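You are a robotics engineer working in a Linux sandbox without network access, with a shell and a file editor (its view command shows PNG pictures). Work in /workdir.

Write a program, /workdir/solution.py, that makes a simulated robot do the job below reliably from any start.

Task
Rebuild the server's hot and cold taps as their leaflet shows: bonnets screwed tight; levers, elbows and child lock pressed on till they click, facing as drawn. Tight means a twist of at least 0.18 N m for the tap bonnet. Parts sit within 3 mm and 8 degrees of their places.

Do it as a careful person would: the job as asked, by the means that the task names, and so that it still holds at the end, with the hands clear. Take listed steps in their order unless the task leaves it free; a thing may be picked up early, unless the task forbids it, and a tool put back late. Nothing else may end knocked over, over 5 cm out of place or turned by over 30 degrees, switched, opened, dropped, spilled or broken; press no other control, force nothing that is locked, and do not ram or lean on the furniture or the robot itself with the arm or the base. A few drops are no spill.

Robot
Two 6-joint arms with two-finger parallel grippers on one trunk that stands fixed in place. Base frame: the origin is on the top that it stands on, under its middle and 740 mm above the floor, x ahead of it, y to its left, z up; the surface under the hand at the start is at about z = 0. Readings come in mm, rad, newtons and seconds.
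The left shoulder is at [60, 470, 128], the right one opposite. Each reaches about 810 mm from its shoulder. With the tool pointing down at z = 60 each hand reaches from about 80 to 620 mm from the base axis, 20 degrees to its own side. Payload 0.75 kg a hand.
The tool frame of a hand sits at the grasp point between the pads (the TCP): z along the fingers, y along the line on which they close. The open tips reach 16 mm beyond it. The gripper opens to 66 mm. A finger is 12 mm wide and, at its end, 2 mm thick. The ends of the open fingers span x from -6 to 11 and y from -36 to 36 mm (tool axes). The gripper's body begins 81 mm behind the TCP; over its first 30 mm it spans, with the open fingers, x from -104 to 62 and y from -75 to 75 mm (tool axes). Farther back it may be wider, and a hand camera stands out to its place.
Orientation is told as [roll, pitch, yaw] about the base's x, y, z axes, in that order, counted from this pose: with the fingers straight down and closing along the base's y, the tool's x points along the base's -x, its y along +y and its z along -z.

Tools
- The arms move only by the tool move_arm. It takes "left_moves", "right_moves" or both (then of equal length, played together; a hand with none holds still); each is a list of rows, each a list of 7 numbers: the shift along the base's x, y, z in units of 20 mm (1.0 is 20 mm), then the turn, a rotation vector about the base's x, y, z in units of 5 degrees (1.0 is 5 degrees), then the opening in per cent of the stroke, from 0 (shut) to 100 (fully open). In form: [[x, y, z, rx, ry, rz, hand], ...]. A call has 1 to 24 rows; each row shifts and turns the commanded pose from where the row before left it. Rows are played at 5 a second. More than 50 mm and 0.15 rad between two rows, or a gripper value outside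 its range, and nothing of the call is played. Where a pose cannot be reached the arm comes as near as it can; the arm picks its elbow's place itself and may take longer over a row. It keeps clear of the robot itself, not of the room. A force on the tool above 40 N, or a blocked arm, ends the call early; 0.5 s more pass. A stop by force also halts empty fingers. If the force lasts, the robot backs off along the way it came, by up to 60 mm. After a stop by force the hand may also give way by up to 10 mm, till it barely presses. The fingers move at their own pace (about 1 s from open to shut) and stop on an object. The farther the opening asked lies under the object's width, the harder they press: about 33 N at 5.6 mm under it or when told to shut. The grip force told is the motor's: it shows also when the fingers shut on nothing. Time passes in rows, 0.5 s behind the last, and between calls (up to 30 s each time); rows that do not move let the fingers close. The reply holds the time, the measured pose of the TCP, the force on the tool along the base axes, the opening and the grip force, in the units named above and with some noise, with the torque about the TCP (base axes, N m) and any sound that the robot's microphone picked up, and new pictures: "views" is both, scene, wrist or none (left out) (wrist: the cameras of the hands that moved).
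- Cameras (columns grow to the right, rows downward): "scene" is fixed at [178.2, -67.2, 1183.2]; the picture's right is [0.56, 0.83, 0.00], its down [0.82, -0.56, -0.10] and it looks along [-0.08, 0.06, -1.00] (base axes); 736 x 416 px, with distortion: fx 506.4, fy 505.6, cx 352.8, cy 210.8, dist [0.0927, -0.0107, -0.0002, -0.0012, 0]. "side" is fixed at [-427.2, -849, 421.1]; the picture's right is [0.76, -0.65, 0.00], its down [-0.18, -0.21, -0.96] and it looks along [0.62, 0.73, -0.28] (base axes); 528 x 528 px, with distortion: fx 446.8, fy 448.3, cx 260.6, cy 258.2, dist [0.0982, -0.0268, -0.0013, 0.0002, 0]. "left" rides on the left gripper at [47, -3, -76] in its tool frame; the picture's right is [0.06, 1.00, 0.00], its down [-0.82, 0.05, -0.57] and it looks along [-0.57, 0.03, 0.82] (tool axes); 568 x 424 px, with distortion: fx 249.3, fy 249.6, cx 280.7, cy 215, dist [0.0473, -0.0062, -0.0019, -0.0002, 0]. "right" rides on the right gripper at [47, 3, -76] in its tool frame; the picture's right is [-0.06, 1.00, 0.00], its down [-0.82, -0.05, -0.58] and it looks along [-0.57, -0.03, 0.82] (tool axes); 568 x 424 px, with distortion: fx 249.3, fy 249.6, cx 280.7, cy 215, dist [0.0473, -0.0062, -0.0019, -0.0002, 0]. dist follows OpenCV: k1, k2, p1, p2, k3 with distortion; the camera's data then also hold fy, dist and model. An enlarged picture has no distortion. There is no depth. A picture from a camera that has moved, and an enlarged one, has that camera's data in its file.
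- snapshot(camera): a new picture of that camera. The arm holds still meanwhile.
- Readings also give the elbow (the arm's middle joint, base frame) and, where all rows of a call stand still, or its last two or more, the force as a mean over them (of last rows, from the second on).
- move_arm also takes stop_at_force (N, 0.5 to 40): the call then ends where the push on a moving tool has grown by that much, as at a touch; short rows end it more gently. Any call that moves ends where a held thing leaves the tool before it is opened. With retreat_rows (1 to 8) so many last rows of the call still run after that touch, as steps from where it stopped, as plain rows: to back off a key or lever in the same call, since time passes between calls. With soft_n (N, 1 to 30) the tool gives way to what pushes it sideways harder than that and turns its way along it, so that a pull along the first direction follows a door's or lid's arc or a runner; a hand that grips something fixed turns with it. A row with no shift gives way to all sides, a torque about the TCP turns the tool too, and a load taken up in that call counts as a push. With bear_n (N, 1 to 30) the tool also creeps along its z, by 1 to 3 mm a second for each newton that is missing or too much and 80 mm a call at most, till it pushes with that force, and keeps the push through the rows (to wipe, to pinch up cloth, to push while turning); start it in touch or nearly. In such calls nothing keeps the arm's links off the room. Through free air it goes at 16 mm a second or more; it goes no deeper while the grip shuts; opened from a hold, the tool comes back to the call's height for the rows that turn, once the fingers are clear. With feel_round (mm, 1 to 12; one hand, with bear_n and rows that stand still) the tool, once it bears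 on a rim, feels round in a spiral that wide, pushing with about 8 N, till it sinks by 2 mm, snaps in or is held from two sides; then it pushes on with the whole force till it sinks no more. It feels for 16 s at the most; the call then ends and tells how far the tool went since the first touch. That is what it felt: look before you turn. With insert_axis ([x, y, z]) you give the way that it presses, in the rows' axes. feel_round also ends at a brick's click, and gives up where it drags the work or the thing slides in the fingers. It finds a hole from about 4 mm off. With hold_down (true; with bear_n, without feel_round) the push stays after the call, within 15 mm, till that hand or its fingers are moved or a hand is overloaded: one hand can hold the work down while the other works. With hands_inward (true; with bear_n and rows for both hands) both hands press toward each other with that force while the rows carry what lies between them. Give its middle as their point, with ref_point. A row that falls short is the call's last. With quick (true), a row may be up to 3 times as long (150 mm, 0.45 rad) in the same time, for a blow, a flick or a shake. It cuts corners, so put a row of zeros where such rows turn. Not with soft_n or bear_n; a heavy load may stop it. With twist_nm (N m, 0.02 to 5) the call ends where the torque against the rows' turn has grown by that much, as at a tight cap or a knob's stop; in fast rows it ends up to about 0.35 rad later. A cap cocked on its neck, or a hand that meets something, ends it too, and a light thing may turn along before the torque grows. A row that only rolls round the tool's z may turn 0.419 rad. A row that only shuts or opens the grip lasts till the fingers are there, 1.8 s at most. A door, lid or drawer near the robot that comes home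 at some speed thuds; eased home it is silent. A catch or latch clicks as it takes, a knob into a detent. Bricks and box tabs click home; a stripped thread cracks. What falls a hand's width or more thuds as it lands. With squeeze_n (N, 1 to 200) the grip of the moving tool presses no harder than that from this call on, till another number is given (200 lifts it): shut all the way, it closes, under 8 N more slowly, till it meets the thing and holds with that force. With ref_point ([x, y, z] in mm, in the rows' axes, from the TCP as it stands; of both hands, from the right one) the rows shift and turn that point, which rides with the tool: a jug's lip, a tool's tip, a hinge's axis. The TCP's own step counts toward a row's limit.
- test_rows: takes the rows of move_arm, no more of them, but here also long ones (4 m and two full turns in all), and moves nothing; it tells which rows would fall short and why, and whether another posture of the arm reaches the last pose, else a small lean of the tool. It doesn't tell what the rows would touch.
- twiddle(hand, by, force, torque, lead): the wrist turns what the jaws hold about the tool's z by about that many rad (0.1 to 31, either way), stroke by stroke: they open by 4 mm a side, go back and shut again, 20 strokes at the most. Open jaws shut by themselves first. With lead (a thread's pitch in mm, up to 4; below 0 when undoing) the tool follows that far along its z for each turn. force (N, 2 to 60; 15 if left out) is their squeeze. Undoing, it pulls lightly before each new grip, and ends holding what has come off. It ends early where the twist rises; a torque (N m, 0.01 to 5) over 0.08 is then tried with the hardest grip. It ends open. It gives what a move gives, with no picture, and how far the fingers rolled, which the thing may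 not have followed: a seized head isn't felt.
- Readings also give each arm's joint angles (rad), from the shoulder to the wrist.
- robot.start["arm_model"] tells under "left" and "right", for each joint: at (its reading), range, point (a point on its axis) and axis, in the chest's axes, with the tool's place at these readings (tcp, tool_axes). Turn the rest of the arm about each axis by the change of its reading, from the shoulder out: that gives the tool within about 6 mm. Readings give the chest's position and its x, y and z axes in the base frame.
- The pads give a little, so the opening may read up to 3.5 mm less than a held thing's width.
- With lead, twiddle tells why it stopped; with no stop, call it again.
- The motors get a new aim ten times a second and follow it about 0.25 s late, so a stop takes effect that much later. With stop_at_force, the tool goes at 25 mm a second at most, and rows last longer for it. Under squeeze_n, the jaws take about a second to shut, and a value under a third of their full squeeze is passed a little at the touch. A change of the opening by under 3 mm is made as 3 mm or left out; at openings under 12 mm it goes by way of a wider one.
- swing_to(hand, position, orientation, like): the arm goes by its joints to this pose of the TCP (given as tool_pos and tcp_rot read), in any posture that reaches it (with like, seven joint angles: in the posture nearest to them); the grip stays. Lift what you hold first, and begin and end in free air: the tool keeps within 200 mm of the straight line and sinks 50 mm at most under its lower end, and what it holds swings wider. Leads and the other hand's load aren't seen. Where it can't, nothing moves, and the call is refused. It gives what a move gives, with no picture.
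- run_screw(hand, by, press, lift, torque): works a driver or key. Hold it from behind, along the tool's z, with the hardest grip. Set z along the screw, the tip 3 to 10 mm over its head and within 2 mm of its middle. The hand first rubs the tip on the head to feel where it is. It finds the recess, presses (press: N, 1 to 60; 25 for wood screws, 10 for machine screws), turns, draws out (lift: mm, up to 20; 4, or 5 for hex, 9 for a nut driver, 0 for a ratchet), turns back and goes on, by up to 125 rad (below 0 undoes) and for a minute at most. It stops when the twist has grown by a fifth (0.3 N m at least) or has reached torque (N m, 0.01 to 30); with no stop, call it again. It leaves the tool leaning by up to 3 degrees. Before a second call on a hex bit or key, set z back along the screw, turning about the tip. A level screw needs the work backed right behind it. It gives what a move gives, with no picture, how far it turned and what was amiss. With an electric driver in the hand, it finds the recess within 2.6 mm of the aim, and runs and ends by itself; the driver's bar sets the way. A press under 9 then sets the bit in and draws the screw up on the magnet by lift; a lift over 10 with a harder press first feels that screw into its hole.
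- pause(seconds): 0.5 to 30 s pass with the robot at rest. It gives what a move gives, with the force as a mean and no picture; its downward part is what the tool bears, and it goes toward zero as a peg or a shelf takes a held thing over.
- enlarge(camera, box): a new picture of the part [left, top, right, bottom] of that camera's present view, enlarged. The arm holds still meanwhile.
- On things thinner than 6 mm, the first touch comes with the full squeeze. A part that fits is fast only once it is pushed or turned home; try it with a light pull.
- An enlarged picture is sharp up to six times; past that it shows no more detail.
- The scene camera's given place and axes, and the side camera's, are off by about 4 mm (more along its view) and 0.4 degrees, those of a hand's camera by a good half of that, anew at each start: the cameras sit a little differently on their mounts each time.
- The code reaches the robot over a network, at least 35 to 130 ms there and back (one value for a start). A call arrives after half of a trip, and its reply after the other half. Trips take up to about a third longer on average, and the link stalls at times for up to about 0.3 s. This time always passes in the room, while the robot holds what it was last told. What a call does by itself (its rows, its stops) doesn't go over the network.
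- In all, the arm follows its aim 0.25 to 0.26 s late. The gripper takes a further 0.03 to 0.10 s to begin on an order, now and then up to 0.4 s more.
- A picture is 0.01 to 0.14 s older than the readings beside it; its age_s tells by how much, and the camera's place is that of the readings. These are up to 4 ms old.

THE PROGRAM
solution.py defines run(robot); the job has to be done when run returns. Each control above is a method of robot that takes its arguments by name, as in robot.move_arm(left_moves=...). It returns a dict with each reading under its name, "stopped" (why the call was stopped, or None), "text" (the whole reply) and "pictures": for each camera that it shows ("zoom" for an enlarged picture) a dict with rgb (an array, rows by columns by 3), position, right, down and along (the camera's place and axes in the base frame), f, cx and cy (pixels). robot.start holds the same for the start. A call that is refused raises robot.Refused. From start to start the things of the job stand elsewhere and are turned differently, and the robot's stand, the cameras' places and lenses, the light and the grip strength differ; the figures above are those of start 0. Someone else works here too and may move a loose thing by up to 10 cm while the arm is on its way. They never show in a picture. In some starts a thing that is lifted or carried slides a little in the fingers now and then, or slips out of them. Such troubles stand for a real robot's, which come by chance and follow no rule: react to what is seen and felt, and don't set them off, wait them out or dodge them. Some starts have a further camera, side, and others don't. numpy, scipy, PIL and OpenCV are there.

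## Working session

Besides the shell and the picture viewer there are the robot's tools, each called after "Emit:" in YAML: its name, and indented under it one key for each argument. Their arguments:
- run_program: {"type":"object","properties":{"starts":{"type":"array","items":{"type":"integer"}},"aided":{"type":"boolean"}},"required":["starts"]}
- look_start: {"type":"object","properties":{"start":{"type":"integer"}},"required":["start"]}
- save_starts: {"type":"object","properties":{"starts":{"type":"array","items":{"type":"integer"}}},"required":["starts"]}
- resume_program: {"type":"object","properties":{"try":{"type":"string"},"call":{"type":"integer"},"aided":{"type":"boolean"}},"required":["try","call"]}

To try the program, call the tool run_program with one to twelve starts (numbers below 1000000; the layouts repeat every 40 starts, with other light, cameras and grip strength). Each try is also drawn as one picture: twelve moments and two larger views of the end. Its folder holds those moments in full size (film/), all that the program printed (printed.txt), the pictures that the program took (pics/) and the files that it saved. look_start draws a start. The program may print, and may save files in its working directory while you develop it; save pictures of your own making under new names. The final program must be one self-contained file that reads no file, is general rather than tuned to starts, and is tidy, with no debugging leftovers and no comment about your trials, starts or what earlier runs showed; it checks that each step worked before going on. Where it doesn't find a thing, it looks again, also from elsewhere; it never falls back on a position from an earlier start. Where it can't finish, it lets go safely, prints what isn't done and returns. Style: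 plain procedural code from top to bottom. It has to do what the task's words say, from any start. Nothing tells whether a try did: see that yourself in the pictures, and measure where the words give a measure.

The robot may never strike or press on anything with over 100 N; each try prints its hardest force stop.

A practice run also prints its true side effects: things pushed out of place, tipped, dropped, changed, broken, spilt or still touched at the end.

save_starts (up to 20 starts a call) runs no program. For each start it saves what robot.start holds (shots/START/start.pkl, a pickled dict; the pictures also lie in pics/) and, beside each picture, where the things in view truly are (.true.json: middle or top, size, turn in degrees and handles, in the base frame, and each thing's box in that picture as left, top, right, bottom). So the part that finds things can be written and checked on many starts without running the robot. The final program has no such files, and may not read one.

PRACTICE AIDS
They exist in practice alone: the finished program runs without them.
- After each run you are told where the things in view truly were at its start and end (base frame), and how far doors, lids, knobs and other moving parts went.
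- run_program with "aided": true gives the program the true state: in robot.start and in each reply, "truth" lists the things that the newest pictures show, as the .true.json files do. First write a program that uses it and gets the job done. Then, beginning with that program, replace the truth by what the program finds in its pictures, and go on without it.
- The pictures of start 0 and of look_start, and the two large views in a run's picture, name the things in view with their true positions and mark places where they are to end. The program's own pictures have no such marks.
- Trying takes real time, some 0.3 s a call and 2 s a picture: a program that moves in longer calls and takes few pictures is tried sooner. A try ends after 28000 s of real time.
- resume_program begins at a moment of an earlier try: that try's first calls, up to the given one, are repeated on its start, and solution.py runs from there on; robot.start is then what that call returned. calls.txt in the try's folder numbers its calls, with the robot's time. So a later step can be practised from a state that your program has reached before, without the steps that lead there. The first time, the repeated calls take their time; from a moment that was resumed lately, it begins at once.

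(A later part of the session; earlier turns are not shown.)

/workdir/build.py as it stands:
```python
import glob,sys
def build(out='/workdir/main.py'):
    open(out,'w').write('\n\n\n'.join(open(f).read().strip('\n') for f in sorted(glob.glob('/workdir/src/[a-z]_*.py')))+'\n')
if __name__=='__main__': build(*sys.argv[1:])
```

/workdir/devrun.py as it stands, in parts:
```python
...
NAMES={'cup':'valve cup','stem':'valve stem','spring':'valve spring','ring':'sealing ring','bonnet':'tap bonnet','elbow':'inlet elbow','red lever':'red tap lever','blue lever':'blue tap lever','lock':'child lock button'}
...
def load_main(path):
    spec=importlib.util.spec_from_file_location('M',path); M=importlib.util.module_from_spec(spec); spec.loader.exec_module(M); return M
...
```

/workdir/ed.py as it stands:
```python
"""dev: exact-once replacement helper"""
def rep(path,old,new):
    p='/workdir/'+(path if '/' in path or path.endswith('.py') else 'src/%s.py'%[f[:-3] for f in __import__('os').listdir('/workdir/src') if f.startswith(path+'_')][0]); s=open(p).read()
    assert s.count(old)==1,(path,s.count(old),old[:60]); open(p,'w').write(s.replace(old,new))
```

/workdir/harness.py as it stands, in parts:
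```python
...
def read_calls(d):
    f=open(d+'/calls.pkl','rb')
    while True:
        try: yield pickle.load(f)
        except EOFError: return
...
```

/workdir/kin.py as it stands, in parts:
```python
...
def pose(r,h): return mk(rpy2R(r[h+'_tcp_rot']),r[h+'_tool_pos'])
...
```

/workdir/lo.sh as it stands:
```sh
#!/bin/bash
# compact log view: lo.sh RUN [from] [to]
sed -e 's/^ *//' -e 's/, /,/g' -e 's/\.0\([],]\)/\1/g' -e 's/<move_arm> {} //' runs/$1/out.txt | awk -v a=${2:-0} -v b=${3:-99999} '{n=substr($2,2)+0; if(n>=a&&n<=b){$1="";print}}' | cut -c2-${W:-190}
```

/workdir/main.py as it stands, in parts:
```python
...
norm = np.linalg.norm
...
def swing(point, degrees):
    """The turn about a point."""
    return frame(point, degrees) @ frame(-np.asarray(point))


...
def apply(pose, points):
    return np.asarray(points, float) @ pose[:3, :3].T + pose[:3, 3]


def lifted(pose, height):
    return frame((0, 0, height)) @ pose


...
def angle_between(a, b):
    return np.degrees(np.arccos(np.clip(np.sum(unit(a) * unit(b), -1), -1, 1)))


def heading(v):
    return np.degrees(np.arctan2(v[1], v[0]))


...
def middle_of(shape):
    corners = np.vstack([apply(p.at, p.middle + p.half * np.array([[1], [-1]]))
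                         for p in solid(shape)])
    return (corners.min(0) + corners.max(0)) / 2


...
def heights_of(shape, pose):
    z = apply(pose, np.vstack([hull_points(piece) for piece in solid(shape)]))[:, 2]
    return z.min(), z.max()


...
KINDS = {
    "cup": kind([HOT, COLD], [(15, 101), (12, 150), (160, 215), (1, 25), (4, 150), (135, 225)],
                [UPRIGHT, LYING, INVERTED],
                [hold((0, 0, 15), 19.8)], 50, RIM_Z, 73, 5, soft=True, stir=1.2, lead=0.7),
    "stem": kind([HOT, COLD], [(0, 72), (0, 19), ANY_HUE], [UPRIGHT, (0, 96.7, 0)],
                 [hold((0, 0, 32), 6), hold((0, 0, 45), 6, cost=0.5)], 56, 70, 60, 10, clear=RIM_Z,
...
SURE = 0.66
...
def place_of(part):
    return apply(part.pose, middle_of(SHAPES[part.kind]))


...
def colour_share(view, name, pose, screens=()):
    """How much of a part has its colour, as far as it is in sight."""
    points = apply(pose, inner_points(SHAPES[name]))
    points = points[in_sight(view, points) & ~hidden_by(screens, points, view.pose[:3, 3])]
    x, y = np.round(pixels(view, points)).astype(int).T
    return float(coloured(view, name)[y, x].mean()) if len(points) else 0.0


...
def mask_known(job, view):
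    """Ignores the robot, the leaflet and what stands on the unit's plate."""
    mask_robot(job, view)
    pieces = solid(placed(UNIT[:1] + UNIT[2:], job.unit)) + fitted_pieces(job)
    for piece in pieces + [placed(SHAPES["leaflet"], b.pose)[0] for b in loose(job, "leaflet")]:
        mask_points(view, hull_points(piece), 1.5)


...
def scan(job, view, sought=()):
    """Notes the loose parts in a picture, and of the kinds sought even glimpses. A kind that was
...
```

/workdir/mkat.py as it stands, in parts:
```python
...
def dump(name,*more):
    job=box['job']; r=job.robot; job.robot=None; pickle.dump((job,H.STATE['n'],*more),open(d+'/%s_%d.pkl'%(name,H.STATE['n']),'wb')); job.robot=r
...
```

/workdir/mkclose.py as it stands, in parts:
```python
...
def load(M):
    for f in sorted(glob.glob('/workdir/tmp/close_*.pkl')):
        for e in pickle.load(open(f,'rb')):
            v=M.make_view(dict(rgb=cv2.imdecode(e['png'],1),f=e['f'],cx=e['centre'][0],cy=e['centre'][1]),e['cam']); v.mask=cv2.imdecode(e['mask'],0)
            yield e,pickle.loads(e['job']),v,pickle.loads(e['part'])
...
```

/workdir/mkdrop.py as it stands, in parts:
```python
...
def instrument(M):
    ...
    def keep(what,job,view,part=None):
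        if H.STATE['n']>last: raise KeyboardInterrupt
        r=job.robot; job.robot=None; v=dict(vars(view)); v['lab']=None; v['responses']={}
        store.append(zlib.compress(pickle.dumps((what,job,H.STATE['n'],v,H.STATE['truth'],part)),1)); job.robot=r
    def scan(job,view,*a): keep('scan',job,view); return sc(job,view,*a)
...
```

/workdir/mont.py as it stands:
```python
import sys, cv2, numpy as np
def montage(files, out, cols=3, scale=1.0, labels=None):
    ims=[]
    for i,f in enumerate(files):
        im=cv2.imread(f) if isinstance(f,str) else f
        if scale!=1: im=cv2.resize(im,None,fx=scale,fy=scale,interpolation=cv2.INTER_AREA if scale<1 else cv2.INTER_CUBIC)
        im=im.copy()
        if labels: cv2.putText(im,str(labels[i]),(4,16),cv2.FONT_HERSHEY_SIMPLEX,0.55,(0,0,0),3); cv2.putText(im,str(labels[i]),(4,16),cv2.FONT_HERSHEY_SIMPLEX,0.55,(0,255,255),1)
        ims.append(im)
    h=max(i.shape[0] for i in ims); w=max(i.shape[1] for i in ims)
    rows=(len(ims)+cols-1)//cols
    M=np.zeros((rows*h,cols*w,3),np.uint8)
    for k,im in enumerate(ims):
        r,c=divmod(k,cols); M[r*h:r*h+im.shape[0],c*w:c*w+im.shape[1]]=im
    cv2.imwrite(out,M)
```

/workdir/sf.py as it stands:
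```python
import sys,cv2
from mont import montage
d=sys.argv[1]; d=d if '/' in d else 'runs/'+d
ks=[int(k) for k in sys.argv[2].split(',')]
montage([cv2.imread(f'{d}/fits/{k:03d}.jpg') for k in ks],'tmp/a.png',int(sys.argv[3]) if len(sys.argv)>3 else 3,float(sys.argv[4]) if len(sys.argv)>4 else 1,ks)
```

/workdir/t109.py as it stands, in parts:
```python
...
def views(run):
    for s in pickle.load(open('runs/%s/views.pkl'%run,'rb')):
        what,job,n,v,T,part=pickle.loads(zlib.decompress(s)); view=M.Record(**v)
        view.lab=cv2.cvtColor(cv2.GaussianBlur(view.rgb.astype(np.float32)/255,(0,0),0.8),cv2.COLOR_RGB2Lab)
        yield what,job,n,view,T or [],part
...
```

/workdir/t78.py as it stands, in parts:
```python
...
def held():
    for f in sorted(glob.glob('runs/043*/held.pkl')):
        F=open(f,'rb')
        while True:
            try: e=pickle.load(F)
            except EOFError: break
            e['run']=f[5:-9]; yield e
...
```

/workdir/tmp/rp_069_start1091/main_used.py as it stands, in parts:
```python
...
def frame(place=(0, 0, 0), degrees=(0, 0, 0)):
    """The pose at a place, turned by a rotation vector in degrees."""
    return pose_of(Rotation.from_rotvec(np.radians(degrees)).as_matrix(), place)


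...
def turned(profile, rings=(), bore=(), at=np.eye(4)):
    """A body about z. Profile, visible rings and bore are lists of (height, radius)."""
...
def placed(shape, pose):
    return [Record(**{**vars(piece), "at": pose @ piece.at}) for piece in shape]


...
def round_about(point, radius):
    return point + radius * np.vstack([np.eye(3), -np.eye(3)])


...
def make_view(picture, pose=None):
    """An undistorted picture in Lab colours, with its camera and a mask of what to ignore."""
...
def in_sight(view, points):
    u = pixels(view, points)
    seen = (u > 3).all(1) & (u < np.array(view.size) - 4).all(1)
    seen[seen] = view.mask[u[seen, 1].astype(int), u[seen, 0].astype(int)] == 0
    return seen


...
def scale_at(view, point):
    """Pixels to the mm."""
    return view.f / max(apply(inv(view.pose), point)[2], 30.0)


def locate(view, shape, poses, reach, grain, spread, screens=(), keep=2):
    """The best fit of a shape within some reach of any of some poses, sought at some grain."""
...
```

```bash
cd /workdir && pkill -f mkdrop.py; sleep 1; df -h /workdir | tail -1; cat > tmp/slim.py <<'E'
import sys,pickle,zlib,main as M
for run in sys.argv[1:]:
    S=pickle.load(open('runs/%s/views.pkl'%run,'rb')); O=[]
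    while S:
        what,job,n,v,T,part=pickle.loads(zlib.decompress(S.pop(0))); job.reply=None; job.in_hand=None
        job.scene=M.Record(**{**vars(job.scene),'lab':None,'responses':{},'rgb':None,'mask':None}) if job.scene else None
        O.append(zlib.compress(pickle.dumps((what,job,n,v,T,part)),1))
    pickle.dump(O,open('runs/%s/views.pkl'%run,'wb'))
E
./py tmp/slim.py 069_start1089 069_start1090; ls -la runs/069*/views.pkl
python - <<'E'
s=open('/workdir/mkdrop.py').read()
s=s.replace("r=job.robot; job.robot=None; v=","job=M.Record(**{**vars(job),'robot':None,'reply':None,'in_hand':None,'scene':job.scene and M.Record(**{**vars(job.scene),'lab':None,'responses':{},'rgb':None,'mask':None})}); v=").replace("; job.robot=r","")
open('/workdir/mkdrop.py','w').write(s)
E
(python mkdrop.py 069_start1092 450; python mkdrop.py 069_start1091 800) > tmp/m2.txt 2>&1 &
./py t111.py 2 9 069_start1089 069_start1090
```

```text
/dev/vda        252G   55G   28G  67% /
-rw-r--r-- 1 agent agent 443263191 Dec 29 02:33 runs/069_start1089/views.pkl
-rw-r--r-- 1 agent agent 307793167 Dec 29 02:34 runs/069_start1090/views.pkl
89 147 92 77.0 -12 [0.77 0.78 0.82 0.82 0.79 0.78 0.81 0.82 0.73 0.78] 89 10.6
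89 150 92 77.0 -12 [0.83 0.83 0.76 0.84 0.83 0.83 0.85 0.84 0.84 0.83] 91 9.7
89 152 92 77.0 -12 [0.84 0.84 0.78 0.8  0.84 0.84 0.85 0.84 0.85 0.84] 91 9.5
89 200 90 -4.0 85 [0.7  0.61 0.75 0.78 0.61 0.62 0.68 0.69 0.61 0.67] 93 11.8
89 234 90 -4.0 85 [0.7  0.62 0.77 0.79 0.66 0.63 0.71 0.7  0.63 0.7 ] 92 11.8
89 367 90 -4.0 85 [0.74 0.77 0.81 0.82 0.76 0.76 0.8  0.8  0.76 0.78] 89 11.2
89 399 90 -4.0 85 [0.75 0.77 0.77 0.77 0.78 0.75 0.77 0.79 0.75 0.78] 89 11.2
89 401 90 -4.0 85 [0.78 0.79 0.75 0.8  0.8  0.76 0.77 0.8  0.77 0.79] 89 11.2
90 155 93 -37.0 53 [0.82 0.85 0.89 0.89 0.82 0.84 0.86 0.86 0.81 0.86] 92 11.3
90 155 93 137.0 -125 [0.63 0.69 0.73 0.76 0.69 0.68 0.66 0.67 0.66 0.64] 93 11.1
90 159 93 137.0 -126 [0.76 0.77 0.81 0.81 0.76 0.77 0.76 0.79 0.74 0.77] 91 11.7
90 161 93 137.0 -126 [0.75 0.77 0.78 0.79 0.76 0.78 0.71 0.79 0.74 0.79] 92 11.0
90 176 93 136.0 -126 [0.63 0.73 0.79 0.79 0.72 0.72 0.7  0.71 0.71 0.74] 91 10.8
90 179 93 -37.0 53 [0.87 0.87 0.88 0.88 0.83 0.87 0.89 0.89 0.83 0.87] 92 10.9
90 181 93 -37.0 53 [0.88 0.85 0.84 0.85 0.79 0.83 0.85 0.87 0.81 0.84] 92 10.7
90 205 93 119.0 -150 [0.77 0.78 0.82 0.84 0.77 0.77 0.77 0.79 0.77 0.78] 92 10.1
90 235 93 136.0 -127 [0.63 0.7  0.75 0.77 0.69 0.7  0.66 0.67 0.68 0.67] 94 10.4
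90 238 93 119.0 -149 [0.62 0.7  0.76 0.71 0.7  0.69 0.68 0.7  0.69 0.69] 94 10.6
90 262 93 119.0 -149 [0.86 0.85 0.86 0.86 0.81 0.86 0.86 0.83 0.84 0.86] 92 10.4
90 267 93 119.0 31 [0.6  0.64 0.6  0.61 0.63 0.64 0.64 0.64 0.65 0.64] 88 10.5
90 270 93 136.0 -126 [0.67 0.7  0.75 0.76 0.71 0.7  0.68 0.68 0.69 0.7 ] 90 10.9
90 305 93 136.0 -127 [0.76 0.78 0.8  0.82 0.77 0.78 0.78 0.76 0.75 0.79] 90 11.4
90 311 93 119.0 -149 [0.87 0.87 0.88 0.88 0.83 0.86 0.88 0.89 0.82 0.87] 93 10.1
90 313 93 119.0 -150 [0.79 0.79 0.77 0.78 0.72 0.79 0.79 0.81 0.76 0.79] 93 9.6
90 335 93 -91.0 0 [0.73 0.77 0.83 0.84 0.77 0.77 0.78 0.8  0.76 0.78] 92 10.4
90 339 93 136.0 -127 [0.72 0.72 0.8  0.8  0.72 0.74 0.72 0.75 0.7  0.74] 91 11.4
90 341 93 136.0 -126 [0.72 0.74 0.79 0.78 0.73 0.75 0.69 0.79 0.7  0.76] 92 11.1
90 356 93 136.0 -126 [0.62 0.73 0.77 0.79 0.73 0.73 0.7  0.71 0.72 0.72] 94 10.8
['old', 'end', 'top', 'top2', 'end2', 'end3', 'seam5.8', 'seam6.5', 'ch'] [0.74 0.76 0.79 0.8  0.75 0.76 0.76 0.77 0.74 0.77]
```

```bash
cd /workdir && cat > t112.py <<'E'
import sys,main as M,numpy as np,cv2,pickle,glob
from t109 import *
def cup(top=(19.5,9.93),end=(0,8.4),seam=6.15,ch=1.55):
    return [M.turned([(0,8.4),(1.55,9.93),(19.5,9.93),(20,9.5)],[(ch,9.93),(seam,9.93),top,(20,4.8),(18.45,3.26)]+([end] if end else []),[(5.9,-1),(6,3.26),(18.45,3.26),(20,4.8)])]
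V={'old':cup(end=None),'end':cup(),'top':cup((19.9,9.8)),'top2':cup((20,9.6)),'top3':cup((19.8,9.7))}
R=[];D=[]
for f in sorted(glob.glob('runs/067*/held.pkl')):
    h=open(f,'rb')
    while True:
        try: e=pickle.load(h)
        except EOFError: break
        if e['kind']!='cup': continue
        rgb=cv2.imdecode(e['png'],1); view=M.make_view(dict(rgb=rgb,f=e['f'],cx=e['centre'][0],cy=e['centre'][1]),e['cam']); view.mask=cv2.imdecode(e['mask'],0)
        about=e['pose']@M.frame(M.PINCH); r=[];d=[]
        for sh in V.values():
            shares={min((e['width']+g)/19.8,1) for g in (.5,1.4,2.3)}
            F=max((M.fit(view,M.placed(sh,M.inv(e['before'])@np.diag([1,s,1,1])@e['before']),e['pose']@e['before'],about,(1,.3,1.5,1.5,3,1.5),None,(5,4,2.5,1.5,1,1),.6) for s in shares),key=lambda f:f.quality)
            r.append(F.quality); d.append((M.inv(e['pose'])@F.pose)[:3,3])
        R.append(r); D.append(np.array(d)-d[0])
print(len(R),list(V),np.mean(R,0).round(3)); print(np.mean(D,0).round(2),np.std(D,0).round(2))
R=[];D=[]
for run in ('069_start1089','069_start1090'):
    for what,job,n,view,T,part in views(run):
        for t in T:
            c=np.array(t['centre'])
            if 'cup' in t['name'] and t['tilt']<5 and c[2]<15 and M.in_sight(view,M.round_about(c,10)).all():
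                s=M.scale_at(view,c); F=[M.locate(view,sh,[M.frame((*c[:2],0))],16,max(.8,1.2/s),(4,4,0.7,1,1,7)) for sh in V.values()]
                print(n,round(s,1),np.round([f.quality for f in F],2),(F[3].pose-F[0].pose)[:3,3].round(2))
E
./py t112.py
```

```text
77 ['old', 'end', 'top', 'top2', 'top3'] [0.78 0.78 0.75 0.77 0.74]
[[ 0.    0.    0.  ]
 [ 0.    0.    0.  ]
 [-0.07 -0.01  0.25]
 [ 0.   -0.   -0.01]
 [ 0.06 -0.01 -0.21]] [[0.   0.   0.  ]
 [0.   0.   0.  ]
 [0.15 0.04 0.49]
 [0.14 0.03 0.43]
 [0.13 0.04 0.51]]
38 1.6 [0.82 0.82 0.8  0.78 0.79] [-0.01 -0.01  0.02]
41 1.5 [0.82 0.82 0.8  0.78 0.79] [-0.03 -0.01 -0.  ]
42 1.5 [0.8  0.8  0.8  0.76 0.78] [ 0.   -0.02  0.02]
42 1.5 [0.78 0.78 0.77 0.77 0.77] [-0.07 -0.03 -0.01]
54 3.4 [0.88 0.88 0.84 0.73 0.77] [-0.   -0.03 -0.27]
57 4.0 [0.88 0.88 0.82 0.77 0.78] [ 0.01 -0.03 -0.23]
59 4.9 [0.83 0.83 0.77 0.76 0.74] [-0.01  0.01 -0.06]
83 3.3 [0.83 0.83 0.85 0.8  0.83] [-0.   -0.   -0.02]
86 3.7 [0.85 0.85 0.84 0.76 0.8 ] [-0.01  0.   -0.3 ]
88 4.7 [0.88 0.88 0.85 0.74 0.79] [ 0.    0.01 -0.05]
171 3.4 [0.87 0.87 0.84 0.75 0.8 ] [-0.01 -0.02 -0.14]
174 3.9 [0.89 0.89 0.83 0.78 0.8 ] [ 0.   -0.03 -0.23]
176 4.8 [0.85 0.85 0.79 0.77 0.76] [-0.    0.01 -0.01]
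41 1.6 [0.68 0.66 0.67 0.67 0.66] [0.19 0.06 0.01]
42 1.9 [0.88 0.88 0.86 0.83 0.84] [0.09 0.04 0.05]
44 1.6 [0.68 0.67 0.67 0.66 0.66] [0.17 0.04 0.  ]
63 2.7 [0.85 0.85 0.8  0.72 0.76] [-0.03  0.03 -0.17]
69 3.9 [0.89 0.89 0.83 0.78 0.78] [ 0.    0.01 -0.02]
71 4.8 [0.85 0.85 0.81 0.76 0.77] [-0.01  0.03  0.17]
98 3.3 [0.83 0.83 0.81 0.78 0.79] [ 0.    0.   -0.04]
101 4.0 [0.86 0.86 0.81 0.79 0.77] [ 0.02  0.02 -0.16]
103 4.7 [0.86 0.86 0.81 0.76 0.78] [-0.  0.  0.]
```

```bash
cd /workdir && cp main.py tmp/main_old16.py && cat > tmp/e.py <<'E'
from ed import rep
rep('b',"""                   [(1.55, 9.93), (6.15, 9.93), (19.5, 9.93), (20, 4.8), (18.45, 3.26)],""",
"""                   [(0, 8.4), (1.55, 9.93), (6.15, 9.93), (19.5, 9.93), (20, 4.8), (18.45, 3.26)],""")
rep('g',"""    hopeful = found.quality < SURE and colour_share(view, name, found.pose) > 0.4
    if hopeful and not KINDS[name].round:
        other = locate(view, shape, poses, reach, 0.6 * grain, spread, screens, keep=8)
        found = other if other.quality > found.quality else found
""","""    hopeful = len(poses) > 1 and colour_share(view, name, found.pose) > 0.4
    if hopeful and found.quality < SURE:
        other = locate(view, shape, poses, reach, 0.6 * grain, spread, screens, keep=8)
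        found = other if other.quality > found.quality else found
    if hopeful and KINDS[name].round:
        centre = apply(found.pose, middle_of(shape))
        both_ways = [swing(centre, (0, 0, turn)) @ found.pose for turn in (0, 180)]
        found = locate(view, shape, both_ways, 3, 0.5 * grain, spread, screens)
""")
rep('j',"""        poses = [lifted(pose, height) for height in (-7, -3.5, 3.5, 7)]
""","""        poses = [lifted(pose, height) for height in (-7, -3.5, 3.5, 7)
                 if heights_of(shape, pose)[0] + height > -4.5]
""")
E
./py tmp/e.py && python build.py; cat > t113.py <<'E'
"""dev: scans of dropper views: which lying parts are found"""
import sys,numpy as np,devrun,time
M=devrun.load_main(sys.argv[1]); sys.modules['main']=M
from t109 import *
kind=sys.argv[2]; t0=time.time()
for run in sys.argv[3:]:
    out=[]
    for what,job,n,view,T,part in views(run):
        if what!='scan': continue
        M.mask_known(job,view)
        L=[t for t in T if NAMES[kind] in t['name'] and t['centre'][2]<30 and M.in_sight(view,M.round_about(np.array(t['centre']),8)).all()]
        if not any(t['tilt']>20 for t in L): continue
        job.things=[t for t in job.things if t.kind not in M.KINDS]; job.found_empty=[]; job.dropped={kind}
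        M.scan(job,view,[kind])
        for t in L:
            c=np.array(t['centre']); P=[p for p in job.things if p.kind in M.KINDS and np.linalg.norm((M.place_of(p)-c)[:2])<16]
            print(run[-2:],n,'s%.1f'%M.scale_at(view,c),'tilt',t['tilt'],'yaw',int(t['yaw']),[(p.kind,round(p.quality,2),int(M.angle_between(p.pose[:3,2],[0,0,1])),int(M.heading(p.pose[:3,2]))) for p in P],flush=True)
print(time.time()-t0)
E
./py t113.py tmp/main_old16.py cup 069_start1089 069_start1090 > tmp/o.txt; ./py t113.py main.py cup 069_start1089 069_start1090 > tmp/n.txt; paste tmp/o.txt <(cut -d' ' -f8- tmp/n.txt) | column -t -s$'\t'; tail -1 tmp/n.txt; cat tmp/m2.txt
```

```text
91.9064838886261
KeyboardInterrupt()
069_start1092 101 451bash: column: command not found
```

```bash
cd /workdir && paste tmp/o.txt <(cut -d' ' -f8- tmp/n.txt) | expand -t 70
```

```text
89 132 s1.4 tilt 90 yaw -4 [('cup', np.float64(0.67), 90, 84)]        [('cup', np.float64(0.69), 89, 85)]
89 134 s1.6 tilt 92 yaw 77 [('cup', np.float64(0.46), 90, -105)]      [('cup', np.float64(0.6), 89, -13)]
89 135 s1.6 tilt 92 yaw 77 [('cup', np.float64(0.45), 90, -105)]      [('cup', np.float64(0.62), 89, -13)]
89 147 s3.3 tilt 92 yaw 77 [('cup', np.float64(0.82), 90, -12)]       [('cup', np.float64(0.88), 89, -12)]
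89 200 s3.5 tilt 90 yaw -4 []                                         [('cup', np.float64(0.73), 89, 85)]
89 220 s1.4 tilt 90 yaw -4 [('cup', np.float64(0.65), 90, 84)]        [('cup', np.float64(0.67), 90, 85)]
89 220 s1.4 tilt 79 yaw 168 [('cup', np.float64(0.44), 179, 92)]      [('cup', np.float64(0.69), 89, -91)]
89 221 s1.4 tilt 79 yaw 168 [('spring', np.float64(0.54), 0, -29)]    [('cup', np.float64(0.68), 89, -90)]
89 234 s3.5 tilt 90 yaw -4 []                                         [('cup', np.float64(0.77), 89, 85)]
89 237 s3.5 tilt 79 yaw 168 [('cup', np.float64(0.65), 90, 86)]       [('cup', np.float64(0.68), 89, -92)]
89 243 s3.6 tilt 79 yaw 168 []                                        [('cup', np.float64(0.65), 90, -92)]
89 298 s2.4 tilt 79 yaw 168 [('cup', np.float64(0.77), 90, 87)]       [('cup', np.float64(0.78), 90, 87)]
89 367 s2.6 tilt 90 yaw -4 [('cup', np.float64(0.71), 89, -94)]       [('cup', np.float64(0.87), 89, 85)]
89 367 s2.6 tilt 79 yaw 168 [('cup', np.float64(0.74), 90, -92)]      [('cup', np.float64(0.69), 89, 88)]
89 396 s3.4 tilt 180 yaw -147 [('cup', np.float64(0.93), 179, -19)]   [('cup', np.float64(0.9), 179, -57)]
89 419 s2.9 tilt 90 yaw -4 []                                         []
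90 144 s1.5 tilt 93 yaw -37 [('cup', np.float64(0.68), 90, 51)]       [('cup', np.float64(0.68), 90, 51)]
90 144 s1.5 tilt 93 yaw 137 [('cup', np.float64(0.66), 90, -126)]     [('cup', np.float64(0.69), 91, -126)]
90 145 s1.5 tilt 93 yaw -37 [('cup', np.float64(0.66), 90, 50)]       [('cup', np.float64(0.66), 90, 50)]
90 145 s1.5 tilt 93 yaw 137 [('cup', np.float64(0.68), 90, -126)]     [('cup', np.float64(0.7), 91, -126)]
90 155 s3.3 tilt 93 yaw -37 [('cup', np.float64(0.72), 89, -126)]     [('cup', np.float64(0.94), 92, 53)]
90 155 s3.2 tilt 93 yaw 137 [('cup', np.float64(0.76), 90, -125)]     [('cup', np.float64(0.8), 90, -125)]
90 176 s3.2 tilt 93 yaw 136 []                                        [('cup', np.float64(0.83), 91, -126)]
90 205 s3.3 tilt 93 yaw 119 []                                        [('cup', np.float64(0.87), 92, -150)]
90 224 s1.5 tilt 93 yaw 136 [('cup', np.float64(0.68), 90, -126)]     [('cup', np.float64(0.7), 91, -127)]
90 225 s1.5 tilt 93 yaw 119 [('cup', np.float64(0.73), 90, -149)]     [('cup', np.float64(0.7), 90, -149)]
90 225 s1.5 tilt 93 yaw 136 [('cup', np.float64(0.69), 90, -127)]     [('cup', np.float64(0.7), 90, -127)]
90 228 s1.5 tilt 93 yaw 119 [('cup', np.float64(0.74), 90, -149)]     [('cup', np.float64(0.71), 90, -149)]
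90 235 s3.4 tilt 93 yaw 136 []                                        [('cup', np.float64(0.81), 91, -127)]
90 238 s3.2 tilt 93 yaw 119 [('cup', np.float64(0.74), 90, -149)]     [('cup', np.float64(0.81), 90, -149)]
90 262 s2.4 tilt 93 yaw 119 [('cup', np.float64(0.93), 90, -150)]     [('cup', np.float64(0.93), 91, -149)]
90 267 s2.3 tilt 93 yaw 119 [('cup', np.float64(0.73), 89, -148)]     [('cup', np.float64(0.75), 89, 30)]
90 270 s2.6 tilt 93 yaw 136 []                                        [('cup', np.float64(0.81), 90, -126)]
90 305 s2.2 tilt 93 yaw 136 [('cup', np.float64(0.86), 89, -127)]     [('cup', np.float64(0.88), 89, -127)]
90 335 s3.3 tilt 93 yaw -91 []                                        [('cup', np.float64(0.87), 92, 0)]
90 356 s3.3 tilt 93 yaw 136 []                                        [('cup', np.float64(0.84), 91, -127)]
100.80976009368896                                                    91.9064838886261
```

```bash
cd /workdir && W=200 ./lo.sh 069_start1090 155 176; W=200 ./lo.sh 069_start1090 335 356; W=200 ./lo.sh 069_start1089 396 420;  W=200 ./lo.sh 069_start1091 267 296; ./py sf.py 069_start1090 15,16,17,33,34,35 3 0.9
```

```text
#155 closer cup[189,-221,10] q0.68 up-0.0 -> ['cup[131,-173,10] q0.76 up-0.0n','cup[189,-222,10] q0.72 up0.0n'] pic14
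#155 == cup[131,-173,10] q0.76 up-0.0n side None right cost 11.6 3.2 sort [0,-60,0] q [1.5,-0.1,2.6,-1,0.3,-1.7]
#159 look True q0.75 col1.00 d [-1.2,-0.3,0.7] pic15
#161 look True q0.75 col1.00 d [-0.2,-0.4,0.3] pic16
#165 grip w17.4 f3.5 miss [1.5,0.7]
#168 held q0.70 w15.8 d [1.6,0.1,-1.8] [0,4,0] pic17
#168 PUT BACK cup
#173 MOVE FAILED
#176 closer cup[130,-174,11] q1.00 up0.0 -> ['cup[189,-222,10] q0.72 up0.0n'] pic18
#176 == cup[189,-222,10] q0.72 up0.0n side None right cost 13.7 0.1 sort [0,90,0] q [1.1,-0,2.3,0,0.8,0.2]
#335 closer cup[140,-40,10] q1.00 up0.0 -> ['cup[132,-173,10] q0.70 up0.0n'] pic32
#335 == cup[132,-173,10] q0.70 up0.0n side None right cost 11.5 3.0 sort [0,-60,0] q [1.6,-0.1,2.6,-1,0.4,-1.6]
#339 look True q0.73 col1.00 d [-1.8,-0.1,0.8] pic33
#341 look True q0.72 col1.00 d [-0.2,-0.7,0.4] pic34
#345 grip w17.8 f6.2 miss [0.7,0.1]
#348 held q0.69 w16.0 d [1.4,0.1,-1.4] [0,4,0] pic35
#348 PUT BACK cup
#353 MOVE FAILED
#356 closer cup[130,-174,11] q1.00 up0.0 -> [] pic36
#356 STRAYS cup
#396 closer cup[120,180,10] q1.00 -> ['cup[483,356,10] q0.70 up0.0n','cup[120,181,11] q0.70 up-1.0n'] pic33
#396 == cup[483,356,10] q0.70 up0.0n side None left cost 13.0 0.5 sort [0,-90,0] q [-0.3,0.4,1.7,-0,1,1.4]
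#399 look True q0.68 col1.00 d [0.5,-0.2,0.6] pic34
#401 look True q0.65 col1.00 d [-0.2,0.3,0.3] pic35
#405 grip w16.3 f3.7 miss [0.9,0.4]
#408 held q0.64 w16.5 d [-0,0.2,0.7] [0,0,0] pic36
#411 held q0.67 w16.5 d [0,0,0.1] [0,0,0] pic37
#416 put down [431,335,10] TRUE [474,360] z[-4,24] yaw-4 tilt90
#419 closer cup[440,340,10] q1.00 up0.0 -> ['cup[120,181,11] q0.70 up-1.0n'] pic38
#419 STRAYS cup
#267 closer cup[100,100,10] q1.00 -> ['cup[99,101,10] q1.03n'] pic25
#267 == cup[99,101,10] q1.03n side 1 right cost 0.6 0.1 sort [0,-8,0] q [1.5,0.8,1,0,1.2,-0.1]
#270 look True q0.86 col0.95 d [0.1,-0.2,-0.3] pic26
#272 look True q0.86 col0.87 d [0.2,-0.5,-0.5] pic27
#282 grip w0.0 f1.1 miss [2.3,5.9]
#285 NOT HELD q0.44 w0.0 d [0,0,-0] [0,0,0] pic28 TRUE [93,104] z[0,20] yaw-23 tilt0
#285 PUT BACK cup
#289 MOVE FAILED
#296 closer cup[99,100,9] q1.00 -> ['cup[100,104,11] q1.07n'] pic29
#296 == cup[100,104,11] q1.07n side 1 left cost 0.6 0.1 sort [0,-8,0] q [-1.5,0.2,2.1,-0,0.8,0.1]
```

View /workdir/tmp/a.png

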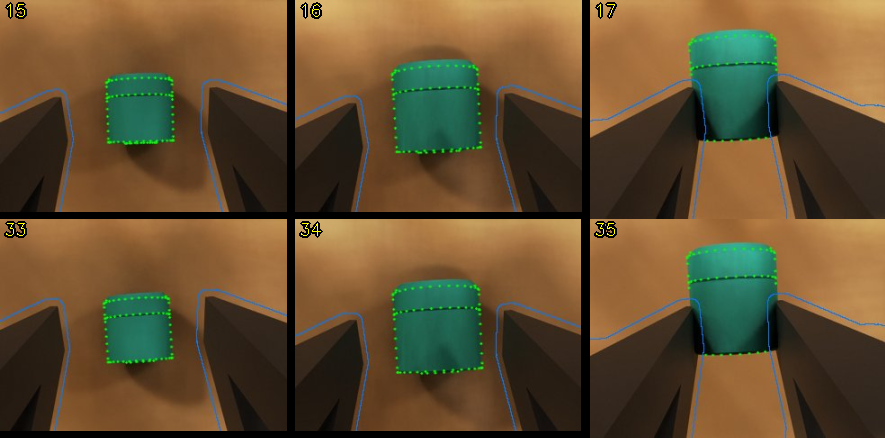

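```bash
cd /workdir && cat > tmp/q.py <<'E'
import harness as H, numpy as np
n=0
for name,kw,r in H.read_calls('runs/069_start1091'):
    if not isinstance(r,str) and 270<=n<=286:
        print(n,name,{k:(np.round(np.sum(v,0)[:6],2).tolist(),len(v),v[-1][6]) if 'moves' in k else v for k,v in kw.items()},r.get('right_tool_pos'),r.get('right_width'),r.get('right_ft_force'),r.get('stopped'),r.get('right_joint angles'),[t['centre'] for t in r.get('truth') or [] if 'cup' in t['name']])
    n+=1
    if n>290: break
E
./py tmp/q.py; ./py sf.py 069_start1091 25,26,27,28 4 0.9; cat src/d_arms.py src/e_room.py
```

```text
270 enlarge {'camera': 'right', 'box': [175, 27, 377, 178]} None None None None None [[93.0, 100.0, 10.0], [-4.0, -69.0, 10.0]]
271 move_arm {'right_moves': ([0.07, 0.01, -1.67, 0.08, 0.0, -0.06], 6, 43.63636363636364)} [95.5, 94.7, 48.8] 30.4 [0.6, 4.0, 3.3] None [1.494, 0.757, 0.0, 1.007, 0.04, 1.265, -0.08] [[93.0, 100.0, 10.0], [-4.0, -69.0, 10.0]]
272 enlarge {'camera': 'right', 'box': [184, 63, 365, 198]} None None None None None [[93.0, 100.0, 10.0], [-4.0, -69.0, 10.0]]
273 move_arm {'right_moves': ([0.09, -0.03, -0.6, -0.0, -0.01, -0.03], 2, 43.63636363636364)} [96.7, 94.8, 36.2] 30.4 [0.4, 4.0, 4.1] None [1.492, 0.768, 0.0, 1.03, 0.042, 1.234, -0.086] [[93.0, 100.0, 10.0], [-4.0, -69.0, 10.0]]
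274 move_arm {'right_moves': ([-0.13, 0.16, 1.15, 0.49, -0.03, -0.0], 1, 43.63636363636364)} [96.7, 92.5, 35.1] 30.4 [2.0, 17.4, -0.4] None [1.492, 0.757, 0.0, 1.052, 0.04, 1.218, -0.087] [[93.0, 100.0, 10.0], [-4.0, -69.0, 10.0]]
275 move_arm {'right_moves': ([-0.02, -0.01, -0.99, -0.39, 0.03, -0.0], 1, 43.63636363636364)} [96.9, 92.9, 36.5] 30.4 [-1.0, -15.4, -0.2] None [1.492, 0.759, 0.0, 1.047, 0.038, 1.223, -0.086] [[93.0, 100.0, 10.0], [-4.0, -69.0, 10.0]]
276 move_arm {'right_moves': ([-0.02, 0.02, -0.02, 0.0, 0.02, -0.01], 1, 43.63636363636364)} [96.9, 94.3, 35.3] 30.4 [-1.2, -11.4, -0.8] None [1.492, 0.768, 0.0, 1.033, 0.04, 1.23, -0.08] [[93.0, 100.0, 10.0], [-4.0, -69.0, 10.0]]
277 move_arm {'right_moves': ([-0.02, 0.02, 1.0, 0.4, -0.03, 0.06], 1, 43.63636363636364)} [96.5, 94.5, 35.5] 30.4 [1.7, 15.1, -1.1] None [1.492, 0.768, 0.0, 1.033, 0.04, 1.23, -0.082] [[93.0, 100.0, 10.0], [-4.0, -69.0, 10.0]]
278 move_arm {'right_moves': ([0.0, -0.01, -0.0, 0.0, -0.01, -0.04], 1, 43.63636363636364)} [96.5, 94.5, 37.5] 30.4 [1.6, 18.8, 0.3] None [1.492, 0.763, 0.0, 1.035, 0.04, 1.229, -0.082] [[93.0, 100.0, 10.0], [-4.0, -69.0, 10.0]]
279 move_arm {'right_moves': ([0.09, 0.0, -0.43, -0.18, -0.01, -0.0], 1, 0.0), 'squeeze_n': 5} [97.1, 94.6, 37.9] 17.9 [-0.5, -1.9, -0.8] None [1.494, 0.763, 0.0, 1.035, 0.037, 1.227, -0.082] [[93.0, 100.0, 10.0], [-4.0, -69.0, 10.0]]
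280 pause {'seconds': 0.6} [96.5, 95.2, 39.5] 6.6 [-0.2, -4.0, -2.3] None [1.494, 0.761, 0.0, 1.035, 0.038, 1.227, -0.082] [[96.0, 102.0, 12.0], [-4.0, -69.0, 10.0]]
281 pause {'seconds': 0.6} [94.2, 95.4, 41.2] 0.0 [-0.5, -4.5, -1.0] None [1.497, 0.759, 0.0, 1.031, 0.038, 1.23, -0.082] [[93.0, 104.0, 10.0], [-4.0, -69.0, 10.0]]
282 pause {'seconds': 0.6} [94.3, 95.4, 41.3] 0.0 [-0.4, -4.3, -1.0] None [1.497, 0.759, 0.0, 1.031, 0.038, 1.23, -0.082] [[93.0, 104.0, 10.0], [-4.0, -69.0, 10.0]]
283 move_arm {'right_moves': ([0.02, 0.07, 1.22, 0.27, 0.02, -0.01], 3, 0.0)} [94.9, 94.1, 46.7] 0.0 [-0.4, -1.6, -5.2] None [1.497, 0.752, 0.0, 1.026, 0.037, 1.248, -0.077] [[93.0, 104.0, 10.0], [-4.0, -69.0, 10.0]]
284 move_arm {'right_moves': ([-0.0, -0.13, 1.76, -0.02, 0.01, 0.04], 5, 0.0)} [94.1, 93.1, 83.7] 0.0 [-1.5, -4.8, -5.1] None [1.496, 0.719, 0.0, 0.958, 0.042, 1.347, -0.075] [[93.0, 104.0, 10.0], [-4.0, -69.0, 10.0]]
285 enlarge {'camera': 'right', 'box': [188, 88, 362, 217]} None None None None None [[93.0, 104.0, 10.0], [-4.0, -69.0, 10.0]]
286 pause {'seconds': 0.6} [94.6, 93.6, 86.6] 0.0 [-0.4, -4.6, -4.4] None [1.496, 0.719, 0.0, 0.951, 0.042, 1.353, -0.075] [[93.0, 104.0, 10.0], [-4.0, -69.0, 10.0]]

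# -------------------------------------------------------------------------------------- arms
# Joint angles q are the true ones, counted alike for both arms; a reading is q - offsets.

HANDS = ("left", "right")
FINGERS_DOWN = np.diag([-1.0, 1.0, -1.0])
LOWEST = np.array([-2.4, -1.6, 0.3, -2.3, 0.3, -2.9])
HIGHEST = np.array([2.4, 1.17, 2.85, 2.3, 2.12, 2.9])
FRICTION = np.array([2.2, 3.5, 7.0, 1.5, 2.5, 2.0]) / 1000
STROKE = 66.0


def read_pose(reply, hand):
    axes = Rotation.from_euler("xyz", reply[hand + "_tcp_rot"]).as_matrix() @ FINGERS_DOWN
    return pose_of(axes, reply[hand + "_tool_pos"])


def arm_links(arm, q):
    """The tool's pose, the elbow and the wrist for one or many sets of joint angles."""
    yaw, rise = q[..., 0], q[..., 1] + arm.bend
    elbow = arm.shoulder + arm.upper * np.stack(
        [np.cos(yaw) * np.sin(rise), np.sin(yaw) * np.sin(rise), np.cos(rise)], -1)
    forearm = Rotation.from_euler("ZY", np.stack([yaw, q[..., 1] + q[..., 2] - np.pi / 2], -1))
    wrist = elbow + arm.fore * forearm.apply([1, 0, 0])
    axes = (forearm * Rotation.from_euler("XYX", q[..., 3:])).as_matrix()
    axes = axes[..., [2, 1, 0]] * [-1, 1, 1]
    return pose_of(axes, wrist + arm.tool * axes[..., 2]), elbow, wrist


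def tool_pose(arm, q):
    return arm_links(arm, q)[0]


def joints_for(arm, pose):
    """Joint angles for one or many poses; too far a pose gets the arm stretched straight."""
    wrist = pose[..., :3, 3] - arm.tool * pose[..., :3, 2] - arm.shoulder
    far = norm(wrist, axis=-1)
    upper, fore = arm.upper, arm.fore
    at_shoulder = np.arccos(np.clip((far ** 2 + upper ** 2 - fore ** 2) / (2 * far * upper), -1, 1))
    at_elbow = np.arccos(np.clip((upper ** 2 + fore ** 2 - far ** 2) / (2 * upper * fore), -1, 1))
    yaw = np.arctan2(wrist[..., 1], wrist[..., 0])
    shoulder = np.arccos(wrist[..., 2] / far) - at_shoulder - arm.bend
    elbow = np.pi - at_elbow + arm.bend
    forearm = Rotation.from_euler("ZY", np.stack([yaw, shoulder + elbow - np.pi / 2], -1))
    hand = Rotation.from_matrix((pose[..., :3, :3] * [-1, 1, 1])[..., [2, 1, 0]])
    return np.concatenate([np.stack([yaw, shoulder, elbow], -1),
                           (forearm.inv() * hand).as_euler("XYX")], -1)


def in_range(arm, q):
    q = q - arm.offsets
    return ((q > LOWEST) & (q < HIGHEST)).all(-1)


def make_arm(start, hand):
    """offsets: the readings' errors; mount: the camera's pose in the tool frame; order: the pose
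    last ordered; lag: how far the joints have lately stayed behind their orders."""
    model = start["arm_model"][hand]
    shoulder, elbow, wrist = np.array(model["point"])[[1, 3, 5]]
    upper = elbow - shoulder
    out = np.cross(model["axis"][1], [0, 0, 1])
    picture = start["pictures"][hand]
    read = read_pose(start, hand)
    arm = Record(hand=hand, side=np.sign(shoulder[1]),
                 shoulder=shoulder + np.round(start["chest position"]), upper=norm(upper),
                 bend=np.arctan2(upper @ out, upper[2]) - model["at"][1],
                 fore=norm(wrist - elbow), tool=norm(model["tcp"] - wrist),
                 offsets=np.zeros(6), given_mount=inv(read) @ camera_pose(picture),
                 lens=make_view(picture), order=read, order_known=False, opening=STROKE,
                 lag=np.zeros(6))
    arm.mount = arm.given_mount
    return arm


def take_readings(job, reply):
    job.reply = reply
    for arm in job.arms:
        arm.q = joints_for(arm, read_pose(reply, arm.hand)) + arm.offsets
        arm.pose = tool_pose(arm, arm.q)
        arm.width = reply[arm.hand + "_width"]
    return reply


def drag(arm, q):
    """How far the joints' orders lie beyond them: a part for weight, and a part for friction."""
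    pose, _, wrist = arm_links(arm, q)
    wrist, tool = (norm(p[..., :2] - arm.shoulder[:2], axis=-1) for p in (wrist, pose[..., :3, 3]))
    weight, friction = np.zeros(np.shape(q)), np.zeros(np.shape(q)) + FRICTION
    weight[..., 1] = 0.001 - 2.45e-5 * (wrist + tool)
    weight[..., 2] = -0.0045 - 6e-5 * (tool - wrist)
    friction[..., 1] += 1.6e-5 * (wrist + tool)
    return weight + arm.lag, friction


def orders_for(arm, path):
    """Joint orders that lead along a path although each joint sticks within a band of friction."""
    orders, rest, sense = [], arm.q, np.zeros(6)
    for q, weight, friction in zip(path, *drag(arm, np.array(path))):
        moves = np.abs(q - rest) > 7e-4
        sense = np.where(moves, np.sign(q - rest), sense)
        rest = np.where(moves, q, rest)
        orders.append(q - arm.offsets + weight + sense * friction)
    return np.array(orders), sense


def play(job, arm, poses, **options):
    """Orders a run of poses, one a row. Tells whether it was played to its end."""
    rows, last = [], arm.order
    for pose in poses:
        shift = pose[:3, 3] - last[:3, 3]
        turn = Rotation.from_matrix(pose[:3, :3] @ last[:3, :3].T).as_rotvec()
        count = int(max(norm(shift) / 48, norm(turn) / 0.145)) + 1
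        row = np.r_[shift / 20 / count, np.degrees(turn) / 5 / count, arm.opening / STROKE * 100]
        rows += [[float(x) for x in row]] * count
        last = pose
    for first in range(0, len(rows), 24):
        reply = job.robot.move_arm(**{arm.hand + "_moves": rows[first:first + 24]}, **options)
        take_readings(job, reply)
        job.clicks += "snap" in reply["text"]
        if reply["stopped"] or "out of reach" in reply["text"]:
            arm.order, arm.order_known = resting_order(arm), False
            if "commanded pose is now the measured one" in reply["text"]:
                arm.order = read_pose(reply, arm.hand)
            return False
    arm.order = last
    return True


def resting_order(arm):
    return tool_pose(arm, arm.q - arm.offsets + drag(arm, arm.q)[0])


def renew_order(job, arm):
    """The ordered pose drifts, and after a stop it is known only roughly. In free air, this sets
    it anew."""
    order = resting_order(arm)
    angles = Rotation.from_matrix(order[:3, :3] @ FINGERS_DOWN).as_euler("xyz")
    try:
        take_readings(job, job.robot.swing_to(
            hand=arm.hand, position=order[:3, 3].tolist(), orientation=angles.tolist(),
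            like=job.reply[arm.hand + "_joint angles"]))
        arm.order, arm.order_known = order, True
    except job.robot.Refused:
        pass


def follow(job, arm, path, free=True, **options):
    """Moves through a list of joint angles, one a row."""
    orders, sense = orders_for(arm, path)
    done = play(job, arm, tool_pose(arm, orders), **options)
    if done and free:
        arm.lag = np.clip(arm.lag + 0.35 * np.abs(sense) * (path[-1] - arm.q), -0.03, 0.03)
    return done


def straight(start, goal, step, degrees=7.0):
    """Poses along the straight line, without its start."""
    shift = goal[:3, 3] - start[:3, 3]
    turn = Rotation.from_matrix(goal[:3, :3] @ start[:3, :3].T).as_rotvec()
    count = int(max(norm(shift) / step, np.degrees(norm(turn)) / degrees)) + 1
    share = np.arange(1, count + 1)[:, None] / count
    return pose_of(Rotation.from_rotvec(turn * share).as_matrix() @ start[:3, :3],
                   start[:3, 3] + shift * share)


def glide(job, arm, goal, step=15.0, **options):
    """Moves the tool straight to a pose."""
    return follow(job, arm, joints_for(arm, straight(arm.pose, goal, step)), **options)


def set_grip(job, arm, opening, **options):
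    arm.opening = float(np.clip(opening, 0, STROKE))
    return play(job, arm, [resting_order(arm)], **options)


def shut(job, arm, squeeze):
    """Shuts the fingers and waits till they hold."""
    set_grip(job, arm, 0, squeeze_n=squeeze)
    for _ in range(3):
        if job.reply[arm.hand + "_gripper_force"] < 0.6 * min(squeeze, 25):
            take_readings(job, job.robot.pause(seconds=0.6))


def holds_something(job, arm):
    """Waits till the shutting fingers stand, and tells whether there is something between them."""
    for _ in range(8):
        width = arm.width
        take_readings(job, job.robot.pause(seconds=0.6))
        if width - arm.width < 0.3:
            break
    return arm.width > 1.5


def hand_view(job, arm, points=None):
    """A picture from the hand's camera, enlarged as far as still shows some points."""
    lens = arm.lens
    lens.pose = arm.pose @ arm.mount
    u = np.array([(0, 0), lens.size]) if points is None else pixels(lens, points)
    view = make_view(shrunk(take_picture(job, arm.hand, lens, u, 4.0), 560), lens.pose)
    for cuts in (FINGER_CUTS[:2], FINGER_CUTS[1:3], FINGER_CUTS[2:4]):
        corners = np.array([(c[i], c[j], c[0]) for c in cuts for i in (1, 2) for j in (3, 4)])
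        for finger in finger_points(corners, arm.width):
            mask_out(view, apply(arm.pose, finger), 2 + view.f / (150 if cuts[0, 0] > 0 else 50))
    return view


def take_picture(job, camera, lens, u, most):
    """The part of a camera's view that holds the pixels u."""
    size = np.array(lens.size, float)
    low, high = np.clip(u.min(0), 0, size), np.clip(u.max(0), 0, size)
    share = max(((high - low) / size).max(), 1 / most)
    if share > 0.9:
        return job.robot.snapshot(camera=camera)["pictures"][camera]
    corner = np.clip((low + high - share * size) / 2, 0, size - share * size)
    window = [int(round(x)) for x in np.r_[corner, corner + share * size]]
    return job.robot.enlarge(camera=camera, box=window)["pictures"]["zoom"]


# ---------------------------------------------------------------------------- keeping clear

OVER_TAPS = 150.0
MAST = frame((0, 0, 95), (0, -20, 0))


def robot_body(job):
    pieces = [turned([(0, 48), (62, 48)]), turned([(62, 38), (105, 38)]),
              turned([(0, 22), (700, 22)], at=MAST)]
    for arm in job.arms:
        foot = frame(arm.shoulder * [1, 1, 0])
        pieces += placed([turned([(0, 103), (22, 103)]), turned([(22, 68), (165, 68)]),
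                          box((60, 60, 28), frame((-125, 0, 28)))], foot)
    return pieces


def obstacles(job, without=()):
    """Pieces that the arms keep clear of, each with its margin. The robot refuses to go near its
    shoulders' feet, and there is no way up from under its leaning mast."""
    found = [(piece, 8.0) for piece in robot_body(job)]
    found += [(turned([(0, 108), (75, 108)], at=frame(arm.shoulder * [1, 1, 0])), 8.0)
              for arm in job.arms]
    found += [(box((150, 22, 350), MAST @ frame((-128, 0, 350))), 14.0)]
    if job.unit is not None:
        found += [(piece, 0.5) for piece in placed(UNIT, job.unit) if piece.form != "drawn"]
    for thing in job.things:
        if not any(thing is other for other in without):
            found += [(piece, thing.doubt) for piece in placed(SHAPES[thing.kind], thing.pose)]
    return found


def clearance(job, arm, q, width, without=(), load=()):
    """The least room round hand, forearm and load, less the margins, for rows of joint angles."""
    poses, elbow, wrist = arm_links(arm, q)
    balls = np.vstack([hand_balls(width)] + list(load))
    centres = np.einsum("nij,mj->nmi", poses[:, :3, :3], balls[:, :3]) + poses[:, None, :3, 3]
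    share = np.linspace(0.15, 1, 6)[:, None]
    centres = np.concatenate([centres, wrist[:, None] + (elbow - wrist)[:, None] * share], 1)
    radii = np.r_[balls[:, 3] + balls[:, 4], np.full(6, 48.0)]
    room = (centres[..., 2] - radii).min(1) - 0.5
    room = np.minimum(np.minimum(room, 10 * room), 30.0)
    low, high = centres.min(0), centres.max(0)
    for piece, margin in obstacles(job, without):
        middle = apply(piece.at, piece.middle)
        near = norm(np.clip(middle, low, high) - middle, axis=1) < norm(piece.half) + radii + 20
        if near.any():
            gaps = distance_to(piece, centres[:, near]) - radii[near] - margin
            room = np.minimum(room, gaps.min(1))
    return room


def joint_line(arm, a, b, step=40.0, angle=0.125):
    """Rows that lead from one set of joint angles to another."""
    poses = tool_pose(arm, np.linspace(a, b, 9))
    length = norm(np.diff(poses[:, :3, 3], axis=0), axis=1).max() * 8
    turn = norm(six_of(inv(poses[:-1]) @ poses[1:])[:, 3:], axis=1).max() * 8
    return np.linspace(a, b, int(max(length / step, turn / angle)) + 2)[1:]


def raised(arm, q, height):
    """A posture with the tool over its present place, or drawn back, at least at some height."""
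    pose = tool_pose(arm, q)
    if pose[2, 3] >= height:
        return q
    inward = unit((arm.shoulder - pose[:3, 3]) * [1, 1, 0])
    for back in np.arange(0, 200, 5.0):
        higher = joints_for(arm, frame(inward * back + [0, 0, height - pose[2, 3]]) @ pose)
        if higher[2] > min(q[2] - 0.05, 0.5):
            break
    return np.clip(higher, LOWEST + arm.offsets, HIGHEST + arm.offsets)


def drawn_in(yaw):
    """The posture in which an arm waits, high and near its shoulder."""
    return np.array([yaw, -0.42, 1.8, 0, 1.76, 0])


def room_along(job, arm, corners, width, load):
    """The least room on each leg of a way."""
    return [clearance(job, arm, np.vstack([a, joint_line(arm, a, b, 8)]), width, (), load).min()
            for a, b in zip(corners, corners[1:])]


def backed_out(job, arm, q, width, load):
    """A posture drawn back along the fingers, where that clears the way up past a handle."""
    outs = [joints_for(arm, tool_pose(arm, q) @ frame((0, 0, -back))) for back in (25, 50, 75)]
    outs = [q] + [out for out in outs if in_range(arm, out) and out[2] > 0.4]
    rooms = [min(room_along(job, arm, [q, out, raised(arm, out, OVER_TAPS)], width, load))
             for out in outs]
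    return outs[np.argmax(np.minimum(rooms, 7) - np.arange(len(outs)) / 4)]


def route(job, arm, goal, width, load):
    """The corners of a way to some joint angles over whatever stands between, or None."""
    ends = np.array([backed_out(job, arm, q, width, load) for q in (arm.q, goal)])
    tight = np.minimum(clearance(job, arm, ends, width, (), load) - 2, 0)
    lowest, best = tool_pose(arm, ends)[:, 2, 3].max() + 15, (-np.inf, None)
    direct = [(height, False) for height in (0, 110, 150, 190, 250, 330)]
    for height, inward in direct + [(190, True), (330, True)]:
        height = max(height, lowest)
        up, down = ([q, raised(arm, q, min(height, OVER_TAPS)), raised(arm, q, height)]
                    for q in ends)
        corners = up + [drawn_in(q[0]) for q in ends if inward] + down[::-1]
        rooms = room_along(job, arm, corners, width, load)
        spares = min(rooms[:2]) - tight[0], min(rooms[2:-2]) - 14, min(rooms[-2:]) - tight[1]
        if min(spares) > best[0] and spares[2] > -3:
            best = min(spares), [arm.q] + corners + [goal]
        if best[0] >= 0:
            break
    return best[1]


def travel(job, arm, goal, opening=None, load=()):
    """Goes to some joint angles, and arrives moving down; slowly where there is little room."""
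    width, path = arm.width if opening is None else opening, []
    renew_order(job, arm)
    corners = route(job, arm, goal, width, load)
    if corners is None:
        return False
    for i, room in enumerate(room_along(job, arm, corners, width, load)):
        step = 10 if room < 8 else 20 if i > len(corners) - 4 else 40
        if np.abs(corners[i + 1] - corners[i]).max() > 1e-3:
            path.append(joint_line(arm, corners[i], corners[i + 1], step))
    arm.opening = arm.opening if opening is None else opening
    return follow(job, arm, np.vstack(path))


def park(job, arm):
    goal = drawn_in(0.3 * arm.side)
    if np.abs(arm.q - goal).max() > 0.1:
        travel(job, arm, goal)


def take_turn(job, arm):
    """Only one arm works at a time."""
    for other in job.arms:
        if other is not arm:
            park(job, other)
```

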